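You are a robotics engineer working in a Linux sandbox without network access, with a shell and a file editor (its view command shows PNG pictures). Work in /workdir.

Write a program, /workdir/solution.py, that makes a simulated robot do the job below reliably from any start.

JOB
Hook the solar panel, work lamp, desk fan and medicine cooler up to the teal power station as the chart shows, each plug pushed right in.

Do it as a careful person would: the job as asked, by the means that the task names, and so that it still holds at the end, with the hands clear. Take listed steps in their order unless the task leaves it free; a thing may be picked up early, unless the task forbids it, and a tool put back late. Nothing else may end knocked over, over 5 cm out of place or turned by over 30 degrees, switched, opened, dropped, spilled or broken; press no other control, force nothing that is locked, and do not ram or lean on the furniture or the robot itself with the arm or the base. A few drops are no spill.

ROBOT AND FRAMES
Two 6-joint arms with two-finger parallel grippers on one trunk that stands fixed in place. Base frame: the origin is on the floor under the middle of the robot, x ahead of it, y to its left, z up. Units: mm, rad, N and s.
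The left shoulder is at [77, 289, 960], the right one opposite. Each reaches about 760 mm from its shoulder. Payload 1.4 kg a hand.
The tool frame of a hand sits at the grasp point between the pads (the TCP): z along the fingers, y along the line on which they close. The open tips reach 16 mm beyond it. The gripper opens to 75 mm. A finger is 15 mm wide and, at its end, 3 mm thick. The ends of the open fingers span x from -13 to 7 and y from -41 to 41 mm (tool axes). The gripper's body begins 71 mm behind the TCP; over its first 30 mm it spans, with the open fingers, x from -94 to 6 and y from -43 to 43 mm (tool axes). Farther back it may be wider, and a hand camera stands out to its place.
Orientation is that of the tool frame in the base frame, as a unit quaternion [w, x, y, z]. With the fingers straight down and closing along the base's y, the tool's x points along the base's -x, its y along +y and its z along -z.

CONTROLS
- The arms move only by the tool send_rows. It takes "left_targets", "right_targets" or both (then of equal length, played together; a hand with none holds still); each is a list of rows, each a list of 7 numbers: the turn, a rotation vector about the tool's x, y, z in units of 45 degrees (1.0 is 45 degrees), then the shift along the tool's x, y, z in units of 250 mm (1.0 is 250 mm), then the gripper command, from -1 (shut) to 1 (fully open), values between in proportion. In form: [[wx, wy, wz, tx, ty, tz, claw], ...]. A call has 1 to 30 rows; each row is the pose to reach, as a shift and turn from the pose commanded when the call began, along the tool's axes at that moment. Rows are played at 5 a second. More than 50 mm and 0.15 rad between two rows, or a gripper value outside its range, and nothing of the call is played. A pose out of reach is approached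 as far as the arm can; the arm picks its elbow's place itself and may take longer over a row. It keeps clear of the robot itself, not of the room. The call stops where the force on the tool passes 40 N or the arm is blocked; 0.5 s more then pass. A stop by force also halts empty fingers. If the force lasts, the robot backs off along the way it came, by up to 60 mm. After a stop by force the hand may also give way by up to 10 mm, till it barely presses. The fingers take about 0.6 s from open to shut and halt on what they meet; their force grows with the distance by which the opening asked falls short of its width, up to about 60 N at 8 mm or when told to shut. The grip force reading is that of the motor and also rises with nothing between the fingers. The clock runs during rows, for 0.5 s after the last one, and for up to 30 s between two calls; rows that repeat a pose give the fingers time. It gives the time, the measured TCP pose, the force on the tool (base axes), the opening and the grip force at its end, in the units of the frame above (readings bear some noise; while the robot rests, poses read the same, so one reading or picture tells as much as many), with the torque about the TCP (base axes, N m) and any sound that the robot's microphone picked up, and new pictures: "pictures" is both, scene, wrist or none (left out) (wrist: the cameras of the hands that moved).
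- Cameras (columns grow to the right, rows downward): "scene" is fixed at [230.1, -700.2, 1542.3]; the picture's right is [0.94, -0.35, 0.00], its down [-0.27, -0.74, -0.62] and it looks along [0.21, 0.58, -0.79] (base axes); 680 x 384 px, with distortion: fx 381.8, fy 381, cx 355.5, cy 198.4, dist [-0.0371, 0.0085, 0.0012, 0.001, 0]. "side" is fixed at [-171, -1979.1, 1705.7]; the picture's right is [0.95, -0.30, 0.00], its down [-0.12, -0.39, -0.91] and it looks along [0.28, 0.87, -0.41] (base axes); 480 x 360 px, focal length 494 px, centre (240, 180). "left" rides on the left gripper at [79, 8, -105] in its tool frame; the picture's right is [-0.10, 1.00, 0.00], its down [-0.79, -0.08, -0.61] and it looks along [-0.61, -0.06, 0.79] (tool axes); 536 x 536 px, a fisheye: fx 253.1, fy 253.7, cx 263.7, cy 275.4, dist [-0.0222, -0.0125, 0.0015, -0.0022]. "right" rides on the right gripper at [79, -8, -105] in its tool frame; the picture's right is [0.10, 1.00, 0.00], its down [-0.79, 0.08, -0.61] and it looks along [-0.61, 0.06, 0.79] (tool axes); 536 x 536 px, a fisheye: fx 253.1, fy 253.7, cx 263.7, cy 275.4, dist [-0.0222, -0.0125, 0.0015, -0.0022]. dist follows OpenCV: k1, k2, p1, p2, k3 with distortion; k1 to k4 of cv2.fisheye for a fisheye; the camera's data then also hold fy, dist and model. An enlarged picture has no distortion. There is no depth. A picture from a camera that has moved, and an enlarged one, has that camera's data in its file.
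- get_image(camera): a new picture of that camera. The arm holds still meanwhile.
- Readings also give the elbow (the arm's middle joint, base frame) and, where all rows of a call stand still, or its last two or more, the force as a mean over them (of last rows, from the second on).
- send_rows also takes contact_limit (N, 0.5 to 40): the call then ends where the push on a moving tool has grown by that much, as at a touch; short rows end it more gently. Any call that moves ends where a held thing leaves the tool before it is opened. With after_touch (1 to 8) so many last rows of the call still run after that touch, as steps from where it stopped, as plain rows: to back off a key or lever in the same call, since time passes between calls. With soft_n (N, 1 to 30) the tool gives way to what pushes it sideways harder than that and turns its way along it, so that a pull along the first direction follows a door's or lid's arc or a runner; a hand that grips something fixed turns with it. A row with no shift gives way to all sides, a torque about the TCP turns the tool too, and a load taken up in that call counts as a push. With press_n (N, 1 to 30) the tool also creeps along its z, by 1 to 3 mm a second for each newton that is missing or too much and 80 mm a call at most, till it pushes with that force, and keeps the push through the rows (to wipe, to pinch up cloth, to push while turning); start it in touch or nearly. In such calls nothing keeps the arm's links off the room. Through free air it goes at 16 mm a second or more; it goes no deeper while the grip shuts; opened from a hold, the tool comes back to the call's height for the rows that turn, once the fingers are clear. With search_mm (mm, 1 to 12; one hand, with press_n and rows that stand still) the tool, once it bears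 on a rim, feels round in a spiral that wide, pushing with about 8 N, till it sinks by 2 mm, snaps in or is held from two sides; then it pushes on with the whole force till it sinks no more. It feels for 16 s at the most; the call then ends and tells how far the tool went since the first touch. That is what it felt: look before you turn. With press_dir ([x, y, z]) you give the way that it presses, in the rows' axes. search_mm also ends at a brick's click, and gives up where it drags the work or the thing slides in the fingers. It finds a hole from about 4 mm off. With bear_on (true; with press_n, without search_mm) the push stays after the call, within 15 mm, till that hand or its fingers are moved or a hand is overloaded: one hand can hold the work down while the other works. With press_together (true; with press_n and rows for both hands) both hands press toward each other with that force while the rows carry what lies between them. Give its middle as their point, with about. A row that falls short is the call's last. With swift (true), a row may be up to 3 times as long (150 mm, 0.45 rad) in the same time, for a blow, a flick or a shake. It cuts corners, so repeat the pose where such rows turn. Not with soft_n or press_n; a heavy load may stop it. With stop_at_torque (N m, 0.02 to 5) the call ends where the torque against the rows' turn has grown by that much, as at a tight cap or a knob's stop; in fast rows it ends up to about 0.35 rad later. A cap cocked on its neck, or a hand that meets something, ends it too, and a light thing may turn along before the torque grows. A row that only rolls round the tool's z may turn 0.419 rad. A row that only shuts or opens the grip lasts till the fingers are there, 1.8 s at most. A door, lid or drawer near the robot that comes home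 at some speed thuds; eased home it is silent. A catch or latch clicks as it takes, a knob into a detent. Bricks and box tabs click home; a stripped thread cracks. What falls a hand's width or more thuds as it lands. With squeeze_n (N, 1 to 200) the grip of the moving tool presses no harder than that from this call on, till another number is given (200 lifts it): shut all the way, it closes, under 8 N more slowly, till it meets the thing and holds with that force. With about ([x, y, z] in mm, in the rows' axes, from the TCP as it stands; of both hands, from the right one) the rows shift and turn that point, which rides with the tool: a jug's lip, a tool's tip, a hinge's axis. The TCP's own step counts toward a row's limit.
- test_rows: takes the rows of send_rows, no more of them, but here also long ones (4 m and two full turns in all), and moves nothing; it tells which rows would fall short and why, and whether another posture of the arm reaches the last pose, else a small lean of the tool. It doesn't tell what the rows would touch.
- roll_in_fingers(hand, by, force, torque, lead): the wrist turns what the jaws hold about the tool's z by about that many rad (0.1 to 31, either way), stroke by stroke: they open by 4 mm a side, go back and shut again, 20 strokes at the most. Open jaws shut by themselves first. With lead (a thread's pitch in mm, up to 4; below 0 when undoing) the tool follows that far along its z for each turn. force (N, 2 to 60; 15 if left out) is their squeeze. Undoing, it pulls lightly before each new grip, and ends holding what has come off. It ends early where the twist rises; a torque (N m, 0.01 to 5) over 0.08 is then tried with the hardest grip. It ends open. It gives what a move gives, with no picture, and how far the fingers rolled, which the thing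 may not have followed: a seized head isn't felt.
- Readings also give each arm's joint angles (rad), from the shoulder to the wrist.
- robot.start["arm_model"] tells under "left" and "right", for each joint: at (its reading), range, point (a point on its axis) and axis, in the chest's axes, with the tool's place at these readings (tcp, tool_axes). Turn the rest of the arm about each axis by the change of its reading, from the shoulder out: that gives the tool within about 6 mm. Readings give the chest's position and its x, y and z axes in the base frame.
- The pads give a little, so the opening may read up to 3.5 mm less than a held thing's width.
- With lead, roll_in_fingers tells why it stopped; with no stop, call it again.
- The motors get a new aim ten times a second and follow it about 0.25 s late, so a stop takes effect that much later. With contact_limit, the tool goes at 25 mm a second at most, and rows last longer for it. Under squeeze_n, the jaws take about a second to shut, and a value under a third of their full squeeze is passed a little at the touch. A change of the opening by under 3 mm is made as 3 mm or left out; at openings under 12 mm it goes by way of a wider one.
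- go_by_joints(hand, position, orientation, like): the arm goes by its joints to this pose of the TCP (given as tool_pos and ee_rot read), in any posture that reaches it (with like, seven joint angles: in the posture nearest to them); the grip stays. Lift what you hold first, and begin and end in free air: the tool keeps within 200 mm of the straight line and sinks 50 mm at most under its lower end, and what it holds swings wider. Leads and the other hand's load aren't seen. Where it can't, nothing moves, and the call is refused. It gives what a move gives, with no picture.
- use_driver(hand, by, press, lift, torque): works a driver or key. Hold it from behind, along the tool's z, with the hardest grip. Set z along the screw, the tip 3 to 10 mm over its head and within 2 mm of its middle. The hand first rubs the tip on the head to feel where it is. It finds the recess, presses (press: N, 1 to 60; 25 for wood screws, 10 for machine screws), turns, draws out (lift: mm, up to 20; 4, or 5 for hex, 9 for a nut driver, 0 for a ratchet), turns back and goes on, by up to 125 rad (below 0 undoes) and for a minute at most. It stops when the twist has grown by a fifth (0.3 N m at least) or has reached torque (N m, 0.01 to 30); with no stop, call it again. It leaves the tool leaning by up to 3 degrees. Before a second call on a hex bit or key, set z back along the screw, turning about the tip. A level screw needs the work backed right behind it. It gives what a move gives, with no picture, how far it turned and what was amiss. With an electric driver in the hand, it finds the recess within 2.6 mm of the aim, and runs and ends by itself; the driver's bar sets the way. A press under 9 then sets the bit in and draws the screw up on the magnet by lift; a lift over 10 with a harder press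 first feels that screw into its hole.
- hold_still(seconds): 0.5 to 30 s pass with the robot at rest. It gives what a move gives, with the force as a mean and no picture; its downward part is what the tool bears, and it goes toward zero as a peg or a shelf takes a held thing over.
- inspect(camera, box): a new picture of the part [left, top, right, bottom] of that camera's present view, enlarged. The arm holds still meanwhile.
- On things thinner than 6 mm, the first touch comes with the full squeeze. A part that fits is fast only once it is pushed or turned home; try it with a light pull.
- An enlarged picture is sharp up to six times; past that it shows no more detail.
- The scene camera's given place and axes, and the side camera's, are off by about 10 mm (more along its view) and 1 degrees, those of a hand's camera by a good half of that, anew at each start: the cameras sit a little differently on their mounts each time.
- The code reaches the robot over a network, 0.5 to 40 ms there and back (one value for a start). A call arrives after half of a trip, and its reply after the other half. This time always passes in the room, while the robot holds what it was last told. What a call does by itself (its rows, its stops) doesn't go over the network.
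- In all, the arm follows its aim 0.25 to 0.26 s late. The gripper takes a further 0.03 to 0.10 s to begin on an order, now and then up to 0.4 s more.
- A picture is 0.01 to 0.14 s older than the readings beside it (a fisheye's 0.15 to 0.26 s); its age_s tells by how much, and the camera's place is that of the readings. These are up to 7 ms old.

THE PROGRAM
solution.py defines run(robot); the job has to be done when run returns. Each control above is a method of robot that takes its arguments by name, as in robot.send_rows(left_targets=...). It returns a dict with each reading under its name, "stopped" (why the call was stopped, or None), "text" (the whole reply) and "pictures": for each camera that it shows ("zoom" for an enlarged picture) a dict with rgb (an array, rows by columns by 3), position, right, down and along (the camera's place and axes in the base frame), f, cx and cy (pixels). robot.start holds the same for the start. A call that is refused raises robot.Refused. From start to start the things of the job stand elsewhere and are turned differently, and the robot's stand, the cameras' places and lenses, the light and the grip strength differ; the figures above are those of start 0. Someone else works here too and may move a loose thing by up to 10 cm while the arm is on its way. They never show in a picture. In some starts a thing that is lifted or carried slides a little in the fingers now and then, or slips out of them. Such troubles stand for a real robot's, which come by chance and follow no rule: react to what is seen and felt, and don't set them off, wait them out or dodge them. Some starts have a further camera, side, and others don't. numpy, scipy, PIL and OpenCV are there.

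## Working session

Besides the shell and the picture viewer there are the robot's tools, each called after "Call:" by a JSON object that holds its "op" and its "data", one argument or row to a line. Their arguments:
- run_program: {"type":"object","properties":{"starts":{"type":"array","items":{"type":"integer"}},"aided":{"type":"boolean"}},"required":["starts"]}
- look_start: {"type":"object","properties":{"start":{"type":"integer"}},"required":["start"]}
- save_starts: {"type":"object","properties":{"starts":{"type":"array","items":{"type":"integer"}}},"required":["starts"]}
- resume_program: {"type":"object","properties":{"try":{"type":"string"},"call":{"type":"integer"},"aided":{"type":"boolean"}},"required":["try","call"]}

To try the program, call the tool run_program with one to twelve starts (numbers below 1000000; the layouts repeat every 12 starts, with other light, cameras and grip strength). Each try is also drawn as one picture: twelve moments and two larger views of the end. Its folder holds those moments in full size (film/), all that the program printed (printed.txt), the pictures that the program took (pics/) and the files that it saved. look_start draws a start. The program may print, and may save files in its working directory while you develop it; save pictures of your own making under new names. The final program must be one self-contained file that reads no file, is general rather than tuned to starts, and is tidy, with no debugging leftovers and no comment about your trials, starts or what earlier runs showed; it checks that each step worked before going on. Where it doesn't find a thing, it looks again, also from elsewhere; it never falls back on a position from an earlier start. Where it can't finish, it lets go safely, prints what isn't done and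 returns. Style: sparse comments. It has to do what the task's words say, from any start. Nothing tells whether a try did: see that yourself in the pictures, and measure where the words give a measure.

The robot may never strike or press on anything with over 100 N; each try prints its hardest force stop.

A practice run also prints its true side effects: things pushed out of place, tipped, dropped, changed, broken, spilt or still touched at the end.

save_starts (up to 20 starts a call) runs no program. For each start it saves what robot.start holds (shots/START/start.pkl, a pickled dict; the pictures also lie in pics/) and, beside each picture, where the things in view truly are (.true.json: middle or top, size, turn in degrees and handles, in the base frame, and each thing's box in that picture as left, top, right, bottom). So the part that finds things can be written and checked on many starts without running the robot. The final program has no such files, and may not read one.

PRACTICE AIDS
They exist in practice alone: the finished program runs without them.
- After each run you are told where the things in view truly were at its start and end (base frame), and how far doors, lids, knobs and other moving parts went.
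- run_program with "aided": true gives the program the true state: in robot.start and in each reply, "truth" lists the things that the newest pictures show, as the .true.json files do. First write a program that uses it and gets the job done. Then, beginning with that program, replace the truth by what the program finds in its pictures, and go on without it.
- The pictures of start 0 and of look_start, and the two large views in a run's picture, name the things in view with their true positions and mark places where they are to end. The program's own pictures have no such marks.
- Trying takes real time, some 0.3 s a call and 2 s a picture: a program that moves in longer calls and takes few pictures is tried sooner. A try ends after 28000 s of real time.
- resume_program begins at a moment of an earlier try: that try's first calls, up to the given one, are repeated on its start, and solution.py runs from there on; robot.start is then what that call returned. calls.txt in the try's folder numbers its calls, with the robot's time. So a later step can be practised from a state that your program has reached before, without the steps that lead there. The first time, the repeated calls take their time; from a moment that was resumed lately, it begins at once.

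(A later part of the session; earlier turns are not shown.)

Call:
{"op": "run_program", "data": {
  "starts": [48,49,50,51,52,53,54,55,56,57,58,59]
}}

```text
start 48: the program ran to its end; ended at 1253 s after 622 calls; force stops 0; side effects: none; picture: runs/038_start48/film.png
truly, at the start (base frame, mm): yellow lead middle [366.0, -251.0, 744.0]; yellow round plug middle [376.0, -63.0, 748.0], turned -3.0 degrees; yellow round plug middle [356.0, -440.0, 748.0], turned 177.0 degrees; white lead middle [448.0, -234.0, 744.0]; white slim plug middle [435.0, -47.0, 747.0], turned 4.0 degrees; white wide plug middle [460.0, -423.0, 747.0], turned -176.0 degrees; blue lead middle [433.0, 201.0, 744.0]; blue wide plug middle [418.0, 389.0, 747.0], turned 5.0 degrees; blue slim plug middle [448.0, 14.0, 747.0], turned -176.0 degrees; red lead middle [332.0, 199.0, 744.0]; red round plug middle [331.0, 388.0, 748.0], turned 0.0 degrees; red round plug middle [332.0, 10.0, 748.0], turned -180.0 degrees; work lamp middle [596.0, 151.0, 814.0], turned -98.0 degrees; teal power station middle [611.0, -28.0, 819.0], turned -91.0 degrees; desk fan middle [586.0, -214.0, 827.0], turned -89.0 degrees; solar panel middle [631.0, 302.0, 883.0], turned -90.0 degrees
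truly, at the end (base frame, mm): yellow lead middle [443.0, 190.0, 759.0]; yellow round plug middle [531.0, 271.0, 780.0], turned -90.0 degrees; yellow round plug middle [534.0, 49.0, 780.0], turned -92.0 degrees; white lead middle [437.0, 122.0, 760.0]; white slim plug middle [526.0, 161.0, 780.0], turned -98.0 degrees; white wide plug middle [532.0, -1.0, 780.0], turned -92.0 degrees; blue lead middle [458.0, -153.0, 769.0]; blue wide plug middle [531.0, -51.0, 780.0], turned -91.0 degrees; blue slim plug middle [516.0, -216.0, 780.0], turned -89.0 degrees; red lead middle [449.0, -190.0, 758.0]; red round plug middle [528.0, -101.0, 780.0], turned -91.0 degrees; red round plug middle [500.0, -333.0, 780.0], turned -90.0 degrees; gauze box middle [410.0, -585.0, 759.0], turned 3.0 degrees; medicine cooler middle [600.0, -353.0, 804.0], turned -90.0 degrees; penlight box middle [405.0, -665.0, 757.0], turned 1.0 degrees; address label middle [590.0, -620.0, 815.0], turned -90.0 degrees
left: []

start 49: the program ran to its end; ended at 1436 s after 705 calls; force stops 0; side effects: none; picture: runs/038_start49/film.png
truly, at the start (base frame, mm): yellow lead middle [350.0, -252.0, 744.0]; yellow round plug middle [351.0, -63.0, 748.0], turned 0.0 degrees; yellow round plug middle [349.0, -441.0, 748.0], turned 180.0 degrees; white lead middle [425.0, -243.0, 744.0]; white slim plug middle [428.0, -56.0, 747.0], turned -1.0 degrees; white wide plug middle [422.0, -432.0, 747.0], turned 179.0 degrees; blue lead middle [421.0, 198.0, 744.0]; blue wide plug middle [418.0, 387.0, 747.0], turned 1.0 degrees; blue slim plug middle [424.0, 11.0, 747.0], turned -179.0 degrees; red lead middle [353.0, 196.0, 744.0]; red round plug middle [355.0, 385.0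, 748.0], turned -1.0 degrees; red round plug middle [350.0, 7.0, 748.0], turned 179.0 degrees; desk fan middle [592.0, -212.0, 827.0], turned -86.0 degrees; teal power station middle [579.0, -30.0, 819.0], turned -90.0 degrees; work lamp middle [613.0, 138.0, 814.0], turned -90.0 degrees; medicine cooler middle [598.0, -370.0, 804.0], turned -92.0 degrees
truly, at the end (base frame, mm): yellow lead middle [430.0, 191.0, 758.0]; yellow round plug middle [535.0, 275.0, 780.0], turned -92.0 degrees; yellow round plug middle [499.0, 44.0, 780.0], turned -91.0 degrees; white lead middle [432.0, 117.0, 760.0]; white slim plug middle [542.0, 138.0, 780.0], turned -90.0 degrees; white wide plug middle [499.0, -6.0, 780.0], turned -90.0 degrees; blue lead middle [436.0, -122.0, 764.0]; blue wide plug middle [500.0, -56.0, 780.0], turned -90.0 degrees; blue slim plug middle [521.0, -216.0, 780.0], turned -87.0 degrees; red lead middle [430.0, -204.0, 758.0]; red round plug middle [499.0, -106.0, 779.0], turned -88.0 degrees; red round plug middle [499.0, -347.0, 780.0], turned -92.0 degrees; gauze box middle [410.0, -585.0, 759.0], turned 3.0 degrees; penlight box middle [405.0, -665.0, 757.0], turned 1.0 degrees; medicine cooler middle [598.0, -370.0, 804.0], turned -92.0 degrees; address label middle [590.0, -620.0, 815.0], turned -90.0 degrees
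left: []

start 50: the program ran to its end; ended at 1163 s after 585 calls; force stops 0; side effects: none; picture: runs/038_start50/film.png
truly, at the start (base frame, mm): yellow lead middle [346.0, -223.0, 744.0]; yellow round plug middle [337.0, -34.0, 748.0], turned 3.0 degrees; yellow round plug middle [355.0, -412.0, 748.0], turned -177.0 degrees; white lead middle [462.0, -173.0, 744.0]; white slim plug middle [457.0, 14.0, 747.0], turned 2.0 degrees; white wide plug middle [468.0, -362.0, 747.0], turned -178.0 degrees; blue lead middle [413.0, 206.0, 744.0]; blue wide plug middle [417.0, 395.0, 747.0], turned -1.0 degrees; blue slim plug middle [409.0, 18.0, 747.0], turned 179.0 degrees; red lead middle [393.0, 143.0, 746.0]; red round plug middle [450.0, 317.0, 748.0], turned -7.0 degrees; red round plug middle [402.0, -58.0, 748.0], turned 173.0 degrees; desk fan middle [570.0, -210.0, 827.0], turned -90.0 degrees; teal power station middle [601.0, -24.0, 819.0], turned -96.0 degrees; medicine cooler middle [600.0, -353.0, 804.0], turned -90.0 degrees; work lamp middle [621.0, 163.0, 814.0], turned -90.0 degrees
truly, at the end (base frame, mm): yellow lead middle [446.0, 201.0, 757.0]; yellow round plug middle [538.0, 276.0, 780.0], turned -90.0 degrees; yellow round plug middle [530.0, 59.0, 780.0], turned -96.0 degrees; white lead middle [448.0, 135.0, 760.0]; white slim plug middle [551.0, 163.0, 780.0], turned -90.0 degrees; white wide plug middle [524.0, 9.0, 780.0], turned -96.0 degrees; blue lead middle [449.0, -163.0, 766.0]; blue wide plug middle [519.0, -41.0, 780.0], turned -96.0 degrees; blue slim plug middle [499.0, -210.0, 780.0], turned -90.0 degrees; red lead middle [443.0, -189.0, 764.0]; red round plug middle [514.0, -91.0,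 780.0], turned -95.0 degrees; red round plug middle [500.0, -333.0, 780.0], turned -92.0 degrees; gauze box middle [410.0, -585.0, 759.0], turned 3.0 degrees; penlight box middle [405.0, -665.0, 757.0], turned 1.0 degrees; medicine cooler middle [600.0, -353.0, 804.0], turned -90.0 degrees; address label middle [590.0, -620.0, 815.0], turned -90.0 degrees
left: []

start 51: the program ran to its end; ended at 2128 s after 987 calls; force stops 0; side effects: none; picture: runs/038_start51/film.png
truly, at the start (base frame, mm): yellow lead middle [377.0, -285.0, 744.0]; yellow round plug middle [402.0, -98.0, 748.0], turned -7.0 degrees; yellow round plug middle [353.0, -473.0, 748.0], turned 172.0 degrees; white lead middle [444.0, -301.0, 744.0]; white slim plug middle [438.0, -114.0, 747.0], turned 2.0 degrees; white wide plug middle [449.0, -490.0, 747.0], turned -178.0 degrees; blue lead middle [446.0, 141.0, 744.0]; blue wide plug middle [439.0, 330.0, 747.0], turned 2.0 degrees; blue slim plug middle [452.0, -47.0, 747.0], turned -178.0 degrees; red lead middle [350.0, 143.0, 744.0]; red round plug middle [359.0, 332.0, 748.0], turned -3.0 degrees; red round plug middle [341.0, -46.0, 748.0], turned 177.0 degrees; work lamp middle [570.0, 103.0, 814.0], turned -90.0 degrees; desk fan middle [579.0, -260.0, 827.0], turned -89.0 degrees; teal power station middle [599.0, -74.0, 819.0], turned -95.0 degrees; solar panel middle [610.0, 250.0, 883.0], turned -95.0 degrees
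truly, at the end (base frame, mm): yellow lead middle [431.0, 150.0, 759.0]; yellow round plug middle [506.0, 228.0, 780.0], turned -95.0 degrees; yellow round plug middle [527.0, 8.0, 779.0], turned -95.0 degrees; white lead middle [422.0, 76.0, 759.0]; white slim plug middle [499.0, 103.0, 780.0], turned -90.0 degrees; white wide plug middle [522.0, -42.0, 780.0], turned -95.0 degrees; blue lead middle [421.0, -134.0, 759.0]; blue wide plug middle [517.0, -92.0, 780.0], turned -96.0 degrees; blue slim plug middle [507.0, -260.0, 779.0], turned -90.0 degrees; red lead middle [432.0, -225.0, 760.0]; red round plug middle [512.0, -142.0, 779.0], turned -94.0 degrees; red round plug middle [507.0, -381.0, 780.0], turned -97.0 degrees; gauze box middle [410.0, -635.0, 759.0], turned 3.0 degrees; medicine cooler middle [603.0, -412.0, 804.0], turned -96.0 degrees; desk fan middle [579.0, -260.0, 827.0], turned -89.0 degrees; penlight box middle [405.0, -715.0, 757.0], turned 1.0 degrees
left: []

start 52: the program ran to its end; ended at 1243 s after 619 calls; force stops 0; side effects: none; picture: runs/038_start52/film.png
truly, at the start (base frame, mm): yellow lead middle [391.0, -158.0, 748.0]; yellow round plug middle [410.0, 30.0, 748.0], turned -5.0 degrees; yellow round plug middle [381.0, -349.0, 748.0], turned 179.0 degrees; white lead middle [380.0, -249.0, 744.0]; white slim plug middle [395.0, -65.0, 747.0], turned -6.0 degrees; white wide plug middle [374.0, -437.0, 747.0], turned 177.0 degrees; blue lead middle [347.0, 93.0, 744.0]; blue wide plug middle [340.0, 284.0, 747.0], turned 1.0 degrees; blue slim plug middle [347.0, -94.0, 747.0], turned 179.0 degrees; red lead middle [383.0, 170.0, 746.0]; red round plug middle [405.0, 354.0, 748.0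], turned -8.0 degrees; red round plug middle [349.0, -8.0, 748.0], turned 165.0 degrees; desk fan middle [560.0, -201.0, 827.0], turned -98.0 degrees; medicine cooler middle [584.0, -356.0, 804.0], turned -93.0 degrees; teal power station middle [542.0, -14.0, 819.0], turned -88.0 degrees; work lamp middle [533.0, 157.0, 814.0], turned -88.0 degrees
truly, at the end (base frame, mm): yellow lead middle [405.0, 202.0, 761.0]; yellow round plug middle [522.0, 274.0, 780.0], turned -81.0 degrees; yellow round plug middle [460.0, 59.0, 780.0], turned -88.0 degrees; white lead middle [355.0, 94.0, 758.0]; white slim plug middle [462.0, 154.0, 780.0], turned -87.0 degrees; white wide plug middle [461.0, 9.0, 780.0], turned -88.0 degrees; blue lead middle [383.0, -78.0, 763.0]; blue wide plug middle [463.0, -41.0, 780.0], turned -89.0 degrees; blue slim plug middle [490.0, -192.0, 780.0], turned -98.0 degrees; red lead middle [390.0, -185.0, 761.0]; red round plug middle [465.0, -91.0, 779.0], turned -88.0 degrees; red round plug middle [484.0, -331.0, 780.0], turned -93.0 degrees; gauze box middle [360.0, -585.0, 759.0], turned 3.0 degrees; penlight box middle [355.0, -665.0, 757.0], turned 1.0 degrees; address label middle [540.0, -620.0, 815.0], turned -90.0 degrees; medicine cooler middle [584.0, -356.0, 804.0], turned -93.0 degrees
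left: []

start 53: the program ran to its end; ended at 1190 s after 583 calls; force stops 0; side effects: none; picture: runs/038_start53/film.png
truly, at the start (base frame, mm): yellow lead middle [361.0, -301.0, 744.0]; yellow round plug middle [370.0, -112.0, 748.0], turned -3.0 degrees; yellow round plug middle [352.0, -490.0, 748.0], turned 177.0 degrees; white lead middle [437.0, -241.0, 744.0]; white slim plug middle [459.0, -55.0, 747.0], turned -7.0 degrees; white wide plug middle [415.0, -429.0, 747.0], turned 173.0 degrees; blue lead middle [424.0, 129.0, 744.0]; blue wide plug middle [424.0, 318.0, 747.0], turned 0.0 degrees; blue slim plug middle [424.0, -59.0, 747.0], turned 180.0 degrees; red lead middle [365.0, 139.0, 744.0]; red round plug middle [338.0, 326.0, 748.0], turned 8.0 degrees; red round plug middle [392.0, -48.0, 748.0], turned -172.0 degrees; work lamp middle [585.0, 94.0, 814.0], turned -94.0 degrees; teal power station middle [579.0, -78.0, 819.0], turned -88.0 degrees; solar panel middle [619.0, 250.0, 883.0], turned -94.0 degrees; desk fan middle [579.0, -262.0, 827.0], turned -91.0 degrees
truly, at the end (base frame, mm): yellow lead middle [421.0, 141.0, 760.0]; yellow round plug middle [516.0, 227.0, 780.0], turned -94.0 degrees; yellow round plug middle [496.0, -6.0, 780.0], turned -89.0 degrees; white lead middle [416.0, 68.0, 759.0]; white slim plug middle [513.0, 100.0, 779.0], turned -98.0 degrees; white wide plug middle [499.0, -56.0, 780.0], turned -88.0 degrees; blue lead middle [408.0, -147.0, 761.0]; blue wide plug middle [501.0, -106.0, 780.0], turned -88.0 degrees; blue slim plug middle [508.0, -261.0, 780.0], turned -91.0 degrees; red lead middle [430.0, -249.0, 757.0]; red round plug middle [502.0, -156.0, 779.0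], turned -87.0 degrees; red round plug middle [516.0, -394.0, 780.0], turned -91.0 degrees; gauze box middle [410.0, -635.0, 759.0], turned 3.0 degrees; medicine cooler middle [615.0, -415.0, 804.0], turned -91.0 degrees; desk fan middle [579.0, -262.0, 827.0], turned -91.0 degrees; penlight box middle [405.0, -715.0, 757.0], turned 1.0 degrees
left: []

start 54: the program ran to its end; ended at 1305 s after 640 calls; force stops 0; side effects: none; picture: runs/038_start54/film.png
truly, at the start (base frame, mm): yellow lead middle [391.0, -353.0, 744.0]; yellow round plug middle [389.0, -164.0, 748.0], turned 1.0 degrees; yellow round plug middle [394.0, -543.0, 748.0], turned -179.0 degrees; white lead middle [461.0, -351.0, 744.0]; white slim plug middle [468.0, -163.0, 747.0], turned -2.0 degrees; white wide plug middle [454.0, -540.0, 747.0], turned 178.0 degrees; blue lead middle [436.0, 98.0, 744.0]; blue wide plug middle [426.0, 287.0, 747.0], turned 3.0 degrees; blue slim plug middle [445.0, -89.0, 747.0], turned -177.0 degrees; red lead middle [336.0, 98.0, 744.0]; red round plug middle [338.0, 287.0, 748.0], turned 0.0 degrees; red round plug middle [335.0, -91.0, 748.0], turned 180.0 degrees; work lamp middle [585.0, 45.0, 814.0], turned -96.0 degrees; teal power station middle [580.0, -125.0, 819.0], turned -90.0 degrees; desk fan middle [611.0, -307.0, 827.0], turned -93.0 degrees; solar panel middle [605.0, 201.0, 883.0], turned -84.0 degrees
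truly, at the end (base frame, mm): yellow lead middle [411.0, 83.0, 758.0]; yellow round plug middle [507.0, 161.0, 780.0], turned -84.0 degrees; yellow round plug middle [500.0, -50.0, 780.0], turned -90.0 degrees; white lead middle [417.0, 22.0, 760.0]; white slim plug middle [515.0, 51.0, 780.0], turned -95.0 degrees; white wide plug middle [500.0, -100.0, 780.0], turned -90.0 degrees; blue lead middle [421.0, -196.0, 761.0]; blue wide plug middle [500.0, -150.0, 780.0], turned -90.0 degrees; blue slim plug middle [538.0, -303.0, 779.0], turned -92.0 degrees; red lead middle [439.0, -296.0, 759.0]; red round plug middle [499.0, -200.0, 779.0], turned -89.0 degrees; red round plug middle [535.0, -438.0, 780.0], turned -89.0 degrees; gauze box middle [410.0, -685.0, 759.0], turned 3.0 degrees; medicine cooler middle [636.0, -455.0, 804.0], turned -89.0 degrees; desk fan middle [609.0, -307.0, 827.0], turned -93.0 degrees; solar panel middle [605.0, 201.0, 883.0], turned -84.0 degrees
left: []

start 55: the program ran to its end; ended at 1124 s after 564 calls; force stops 0; side effects: none; picture: runs/038_start55/film.png
truly, at the start (base frame, mm): yellow lead middle [303.0, -356.0, 744.0]; yellow round plug middle [304.0, -167.0, 748.0], turned 0.0 degrees; yellow round plug middle [302.0, -546.0, 748.0], turned 180.0 degrees; white lead middle [402.0, -330.0, 744.0]; white slim plug middle [410.0, -143.0, 747.0], turned -2.0 degrees; white wide plug middle [395.0, -519.0, 747.0], turned 178.0 degrees; blue lead middle [367.0, 91.0, 744.0]; blue wide plug middle [363.0, 280.0, 747.0], turned 1.0 degrees; blue slim plug middle [370.0, -96.0, 747.0], turned -179.0 degrees; red lead middle [319.0, 59.0, 744.0]; red round plug middle [302.0, 247.0, 748.0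], turned 5.0 degrees; red round plug middle [336.0, -130.0, 748.0], turned -175.0 degrees; desk fan middle [520.0, -310.0, 827.0], turned -90.0 degrees; work lamp middle [520.0, 53.0, 814.0], turned -90.0 degrees; teal power station middle [550.0, -130.0, 819.0], turned -88.0 degrees; medicine cooler middle [580.0, -457.0, 804.0], turned -83.0 degrees
truly, at the end (base frame, mm): yellow lead middle [392.0, 86.0, 759.0]; yellow round plug middle [491.0, 170.0, 780.0], turned -93.0 degrees; yellow round plug middle [467.0, -58.0, 779.0], turned -89.0 degrees; white lead middle [365.0, 8.0, 760.0]; white slim plug middle [449.0, 53.0, 780.0], turned -90.0 degrees; white wide plug middle [469.0, -108.0, 780.0], turned -88.0 degrees; blue lead middle [367.0, -192.0, 760.0]; blue wide plug middle [471.0, -158.0, 780.0], turned -88.0 degrees; blue slim plug middle [448.0, -311.0, 779.0], turned -90.0 degrees; red lead middle [390.0, -307.0, 761.0]; red round plug middle [472.0, -209.0, 780.0], turned -87.0 degrees; red round plug middle [479.0, -449.0, 780.0], turned -83.0 degrees; desk fan middle [520.0, -310.0, 827.0], turned -90.0 degrees; medicine cooler middle [580.0, -457.0, 804.0], turned -83.0 degrees; gauze box middle [360.0, -685.0, 759.0], turned 3.0 degrees; address label middle [540.0, -720.0, 815.0], turned -90.0 degrees
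left: []

start 56: the program ran to its end; ended at 1282 s after 634 calls; force stops 0; side effects: none; picture: runs/038_start56/film.png
truly, at the start (base frame, mm): yellow lead middle [314.0, -253.0, 744.0]; yellow round plug middle [289.0, -65.0, 748.0], turned 8.0 degrees; yellow round plug middle [339.0, -440.0, 748.0], turned -172.0 degrees; white lead middle [393.0, -231.0, 744.0]; white slim plug middle [398.0, -43.0, 747.0], turned -2.0 degrees; white wide plug middle [387.0, -419.0, 747.0], turned 178.0 degrees; blue lead middle [374.0, 203.0, 744.0]; blue wide plug middle [383.0, 392.0, 747.0], turned -3.0 degrees; blue slim plug middle [364.0, 16.0, 747.0], turned 177.0 degrees; red lead middle [292.0, 189.0, 744.0]; red round plug middle [294.0, 378.0, 748.0], turned -1.0 degrees; red round plug middle [290.0, 0.0, 748.0], turned 179.0 degrees; work lamp middle [540.0, 145.0, 814.0], turned -91.0 degrees; teal power station middle [527.0, -31.0, 819.0], turned -88.0 degrees; desk fan middle [569.0, -222.0, 827.0], turned -98.0 degrees; solar panel middle [567.0, 297.0, 883.0], turned -91.0 degrees
truly, at the end (base frame, mm): yellow lead middle [369.0, 185.0, 759.0]; yellow round plug middle [465.0, 268.0, 780.0], turned -91.0 degrees; yellow round plug middle [446.0, 42.0, 780.0], turned -89.0 degrees; white lead middle [368.0, 115.0, 761.0]; white slim plug middle [469.0, 146.0, 780.0], turned -91.0 degrees; white wide plug middle [446.0, -8.0, 780.0], turned -88.0 degrees; blue lead middle [392.0, -154.0, 776.0]; blue wide plug middle [448.0, -58.0, 780.0], turned 91.0 degrees; blue slim plug middle [499.0, -212.0, 781.0], turned -98.0 degrees; red lead middle [390.0, -202.0, 758.0]; red round plug middle [450.0, -108.0, 780.0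], turned -88.0 degrees; red round plug middle [480.0, -345.0, 780.0], turned -96.0 degrees; gauze box middle [360.0, -585.0, 759.0], turned 3.0 degrees; medicine cooler middle [578.0, -374.0, 804.0], turned -95.0 degrees; penlight box middle [355.0, -665.0, 757.0], turned 1.0 degrees; address label middle [540.0, -620.0, 815.0], turned -90.0 degrees
left: []

start 57: the program ran to its end; ended at 1263 s after 641 calls; force stops 0; side effects: none; picture: runs/038_start57/film.png
truly, at the start (base frame, mm): yellow lead middle [347.0, -347.0, 744.0]; yellow round plug middle [345.0, -158.0, 748.0], turned 1.0 degrees; yellow round plug middle [350.0, -537.0, 748.0], turned -179.0 degrees; white lead middle [414.0, -344.0, 744.0]; white slim plug middle [411.0, -156.0, 747.0], turned 1.0 degrees; white wide plug middle [417.0, -533.0, 747.0], turned -179.0 degrees; blue lead middle [466.0, 102.0, 744.0]; blue wide plug middle [468.0, 291.0, 747.0], turned -1.0 degrees; blue slim plug middle [464.0, -86.0, 747.0], turned 179.0 degrees; red lead middle [387.0, 102.0, 744.0]; red round plug middle [380.0, 291.0, 748.0], turned 2.0 degrees; red round plug middle [393.0, -87.0, 748.0], turned -178.0 degrees; desk fan middle [564.0, -309.0, 827.0], turned -89.0 degrees; work lamp middle [607.0, 52.0, 814.0], turned -95.0 degrees; teal power station middle [616.0, -126.0, 819.0], turned -90.0 degrees; medicine cooler middle [600.0, -453.0, 804.0], turned -90.0 degrees
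truly, at the end (base frame, mm): yellow lead middle [445.0, 80.0, 759.0]; yellow round plug middle [537.0, 161.0, 780.0], turned -73.0 degrees; yellow round plug middle [537.0, -51.0, 780.0], turned -91.0 degrees; white lead middle [445.0, 22.0, 760.0]; white slim plug middle [536.0, 58.0, 780.0], turned -95.0 degrees; white wide plug middle [536.0, -101.0, 780.0], turned -91.0 degrees; blue lead middle [424.0, -186.0, 760.0]; blue wide plug middle [536.0, -151.0, 780.0], turned -91.0 degrees; blue slim plug middle [494.0, -310.0, 779.0], turned -89.0 degrees; red lead middle [438.0, -282.0, 761.0]; red round plug middle [536.0, -201.0, 780.0], turned -90.0 degrees; red round plug middle [499.0, -433.0, 780.0], turned -91.0 degrees; desk fan middle [564.0, -309.0, 827.0], turned -89.0 degrees; medicine cooler middle [600.0, -453.0, 804.0], turned -90.0 degrees; gauze box middle [410.0, -685.0, 759.0], turned 3.0 degrees; penlight box middle [405.0, -765.0, 757.0], turned 1.0 degrees
  return _methods._mean(a, axis=axis, dtype=dtype,
  ret = um.true_divide(
left: []

start 58: the program ran to its end; ended at 1265 s after 615 calls; force stops 0; side effects: none; picture: runs/038_start58/film.png
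truly, at the start (base frame, mm): yellow lead middle [345.0, -177.0, 744.0]; yellow round plug middle [337.0, 12.0, 748.0], turned 3.0 degrees; yellow round plug middle [355.0, -366.0, 748.0], turned -177.0 degrees; white lead middle [449.0, -189.0, 744.0]; white slim plug middle [439.0, -1.0, 747.0], turned 3.0 degrees; white wide plug middle [460.0, -377.0, 747.0], turned -177.0 degrees; blue lead middle [449.0, 247.0, 744.0]; blue wide plug middle [459.0, 436.0, 747.0], turned -3.0 degrees; blue slim plug middle [439.0, 60.0, 747.0], turned 177.0 degrees; red lead middle [368.0, 194.0, 744.0]; red round plug middle [355.0, 382.0, 748.0], turned 4.0 degrees; red round plug middle [381.0, 5.0, 748.0], turned -176.0 degrees; work lamp middle [570.0, 203.0, 814.0], turned -90.0 degrees; teal power station middle [588.0, 31.0, 819.0], turned -86.0 degrees; desk fan middle [586.0, -154.0, 827.0], turned -89.0 degrees; solar panel middle [602.0, 367.0, 883.0], turned -89.0 degrees
truly, at the end (base frame, mm): yellow lead middle [414.0, 240.0, 761.0]; yellow round plug middle [501.0, 335.0, 780.0], turned -89.0 degrees; yellow round plug middle [504.0, 100.0, 780.0], turned -86.0 degrees; white lead middle [409.0, 165.0, 760.0]; white slim plug middle [499.0, 203.0, 780.0], turned -90.0 degrees; white wide plug middle [507.0, 50.0, 780.0], turned -87.0 degrees; blue lead middle [448.0, -99.0, 771.0]; blue wide plug middle [511.0, 0.0, 779.0], turned -87.0 degrees; blue slim plug middle [515.0, -156.0, 780.0], turned -88.0 degrees; red lead middle [452.0, -137.0, 766.0]; red round plug middle [515.0, -50.0, 779.0], turned -86.0 degrees; red round plug middle [511.0, -288.0, 780.0], turned -93.0 degrees; gauze box middle [410.0, -535.0, 759.0], turned 3.0 degrees; penlight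 box middle [405.0, -615.0, 757.0], turned 1.0 degrees; solar panel middle [602.0, 367.0, 883.0], turned -89.0 degrees; address label middle [590.0, -570.0, 815.0], turned -90.0 degrees
left: []

start 59: the program ran to its end; ended at 1228 s after 602 calls; force stops 0; side effects: none; picture: runs/038_start59/film.png
truly, at the start (base frame, mm): yellow lead middle [316.0, -352.0, 744.0]; yellow round plug middle [346.0, -166.0, 748.0], turned -9.0 degrees; yellow round plug middle [286.0, -539.0, 748.0], turned 171.0 degrees; white lead middle [395.0, -331.0, 744.0]; white slim plug middle [405.0, -144.0, 747.0], turned -3.0 degrees; white wide plug middle [384.0, -520.0, 747.0], turned 177.0 degrees; blue lead middle [367.0, 90.0, 744.0]; blue wide plug middle [371.0, 279.0, 747.0], turned -1.0 degrees; blue slim plug middle [362.0, -98.0, 747.0], turned 179.0 degrees; red lead middle [329.0, 97.0, 744.0]; red round plug middle [327.0, 286.0, 748.0], turned 0.0 degrees; red round plug middle [330.0, -92.0, 748.0], turned -180.0 degrees; work lamp middle [520.0, 53.0, 814.0], turned -90.0 degrees; desk fan middle [520.0, -310.0, 827.0], turned -90.0 degrees; teal power station middle [530.0, -125.0, 819.0], turned -90.0 degrees; solar panel middle [567.0, 205.0, 883.0], turned -89.0 degrees
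truly, at the end (base frame, mm): yellow lead middle [370.0, 92.0, 761.0]; yellow round plug middle [467.0, 173.0, 780.0], turned -89.0 degrees; yellow round plug middle [451.0, -50.0, 780.0], turned -90.0 degrees; white lead middle [356.0, 18.0, 760.0]; white slim plug middle [449.0, 53.0, 780.0], turned -91.0 degrees; white wide plug middle [450.0, -100.0, 780.0], turned -90.0 degrees; blue lead middle [390.0, -249.0, 771.0]; blue wide plug middle [450.0, -150.0, 780.0], turned -90.0 degrees; blue slim plug middle [449.0, -310.0, 780.0], turned -91.0 degrees; red lead middle [388.0, -287.0, 758.0]; red round plug middle [451.0, -200.0, 780.0], turned -89.0 degrees; red round plug middle [458.0, -426.0, 780.0], turned -95.0 degrees; medicine cooler middle [556.0, -454.0, 804.0], turned -95.0 degrees; desk fan middle [520.0, -310.0, 827.0], turned -90.0 degrees; gauze box middle [360.0, -685.0, 759.0], turned 3.0 degrees; solar panel middle [567.0, 205.0, 883.0], turned -89.0 degrees
left: []
```

```bash
cd /workdir && python3 sm.py 038
```

```text
038_start48 62:mv-y 87:SOLAROUT/L.^15 147:mv-y 168:SOLARIN/L.15 210:mv-r 235:12VIN/R.^19r5 299:12VOUT/R.^12 353:mv-w 379:LAMP5V/L.17 428:mv-b! 450:USB1/L.15 490:mv-b 513:FAN5V/R.19r5 561:USB2/R.15 END 1253s 27min
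038_start49 62:mv-y 86:SOLAROUT/L.15 128:SOLARIN/L.^21r6 190:mv-r 214:12VIN/R.15 257:12VOUT/R.^^12 333:mv-w 359:LAMP5V/L.17 406:mv-b! 428:USB1/L.17 471:mv-b 495:FAN5V/R.15 540:USB2/R 567:mv-b 567:TIP 589:USB2/R 617:mv-b 617:TIP 640:USB2/R.19 END 1436s 32min
038_start50 62:mv-y 87:SOLAROUT/L.17 133:SOLARIN/L.19 179:mv-r 203:12VIN/R.^23r7 270:12VOUT/R.^23r7 338:mv-w 365:LAMP5V/L.17 409:USB1/L.15 450:mv-b 475:FAN5V/R.15 520:USB2/R.19r5 END 1163s 27min
038_start51 62:mv-y 86:SOLAROUT/L.^19r5 151:mv-y <<165 thing is in the way beside the yellow lead>> 167:mv-y <<184 thing is in the way beside the yellow lead>> 186:TUG 206:mv-y <<220 thing is in the way beside the yellow lead>> 222:mv-y <<239 thing is in the way beside the yellow lead>> <<253 yellow cord lies out of reach>> 253:mv-y <<271 thing is in the way beside the yellow lead>> 273:mv-y <<288 thing is in the way beside the yellow lead>> <<303 yellow cord lies out of reach>> 303:mv-y <<319 thing is in the way beside the yellow lead>> 321:mv-y <<339 thing is in the way beside the yellow lead>> <<352 yellow cord lies out of reach>> 352:mv-r <<372 thing is in the way beside the red lead>> 374:mv-r <<396 thing is in the way beside the red lead>> 398:TUG 422:mv-r <<442 thing is in the way beside the red lead>> 444:mv-r <<465 thing is in the way beside the red lead>> 467:TUG 489:mv-r 513:mv-r 536:12VIN/R.19 582:12VOUT/R.^21r6 646:mv-w 672:LAMP5V/R.15 716:mv-b! 737:USB1/L.17 783:mv-b 806:FAN5V/R.15 850:USB2/R.17 905:TUG 924:SOLARIN/L.17 END 2128s 43min
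038_start52 62:mv-y 85:SOLAROUT/L.17 129:mv-y 150:SOLARIN/L.17 192:mv-r <<211 fingers did not close on the red plug alone>> 213:mv-r <<235 fingers did not close on the red plug alone>> 237:TUG 262:mv-r 286:12VIN/R.19 335:12VOUT/R.15 376:mv-w 400:LAMP5V/L.17 445:USB1/L.19 489:mv-b 512:FAN5V/R.15 554:USB2/R.19 END 1243s 27min
038_start53 62:mv-y 86:SOLAROUT/L.19 136:mv-y 158:SOLARIN/L.^12 212:mv-r 236:12VIN/R.19 283:12VOUT/R.15 322:mv-w 346:LAMP5V/L.17 392:mv-b! 411:USB1/L.15 452:mv-b 476:FAN5V/R.15 519:USB2/R.21 END 1190s 25min
038_start54 62:mv-y 86:SOLAROUT/L.17 131:SOLARIN/L.15 172:mv-r 196:12VIN/R.17 239:12VOUT/R.^21r6 302:mv-w 328:LAMP5V/R..15 389:mv-b! 409:TUG 428:USB1/R.19r5 472:mv-b 497:FAN5V/R...15 577:USB2/R.19 END 1305s 30min
038_start55 62:mv-y 86:SOLAROUT/L.17 130:SOLARIN/L.15 170:mv-r 193:12VIN/R.17 236:12VOUT/R.^19r5 297:mv-w 323:LAMP5V/L.21r6 374:mv-b! 394:USB1/L.15 435:mv-b 458:FAN5V/R.12 501:USB2/R.19r5 END 1124s 25min
038_start56 62:mv-y 87:SOLAROUT/L.17 131:SOLARIN/L.19 175:mv-r 199:12VIN/R.17 246:12VOUT/R.17 290:mv-w 315:mv-w 340:LAMP5V/L.17 386:mv-b! 407:USB1/L.15 448:mv-b 472:FAN5V/R.17 517:USB2/R 542:mv-b 542:TIP (562 "left hand out of reach, approached as far as the arm can: row 3) <<563 left arm was out of reach>> 567:USB2/R.21 END 1282s 28min
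038_start57 62:mv-y 86:SOLAROUT/L.15 127:SOLARIN/L.17 171:mv-r 195:12VIN/R.^21r5 259:12VOUT/R.17 301:mv-w 325:LAMP5V/R.15 370:mv-b! 392:mv-w 412:USB1/R.17 456:mv-b 480:FAN5V/R...^15 579:USB2/R.17 END 1263s 29min
038_start58 62:mv-y 88:SOLAROUT/L.^12 145:mv-y 167:SOLARIN/L.15 207:mv-r 230:12VIN/R.17 275:12VOUT/R.17 320:mv-w 345:LAMP5V/L.19 393:mv-b! (411 'stopped in row 7 (left hand): the held thing left the tool; the) <<412 plug slipped out of the left hand>> 413:mv-b! 435:USB1/L.17 478:mv-b 503:FAN5V/R.12 550:USB2/R.15 END 1265s 27min
038_start59 62:mv-y 86:SOLAROUT/L.15 128:mv-y 147:SOLARIN/L.15 186:mv-r 211:12VIN/R.15 252:12VOUT/R.15 292:mv-w 316:mv-w 342:LAMP5V/R..15 406:mv-b! 426:USB1/L.15 466:mv-b 489:FAN5V/R.19r5 538:USB2/R.17 END 1228s 27min
```

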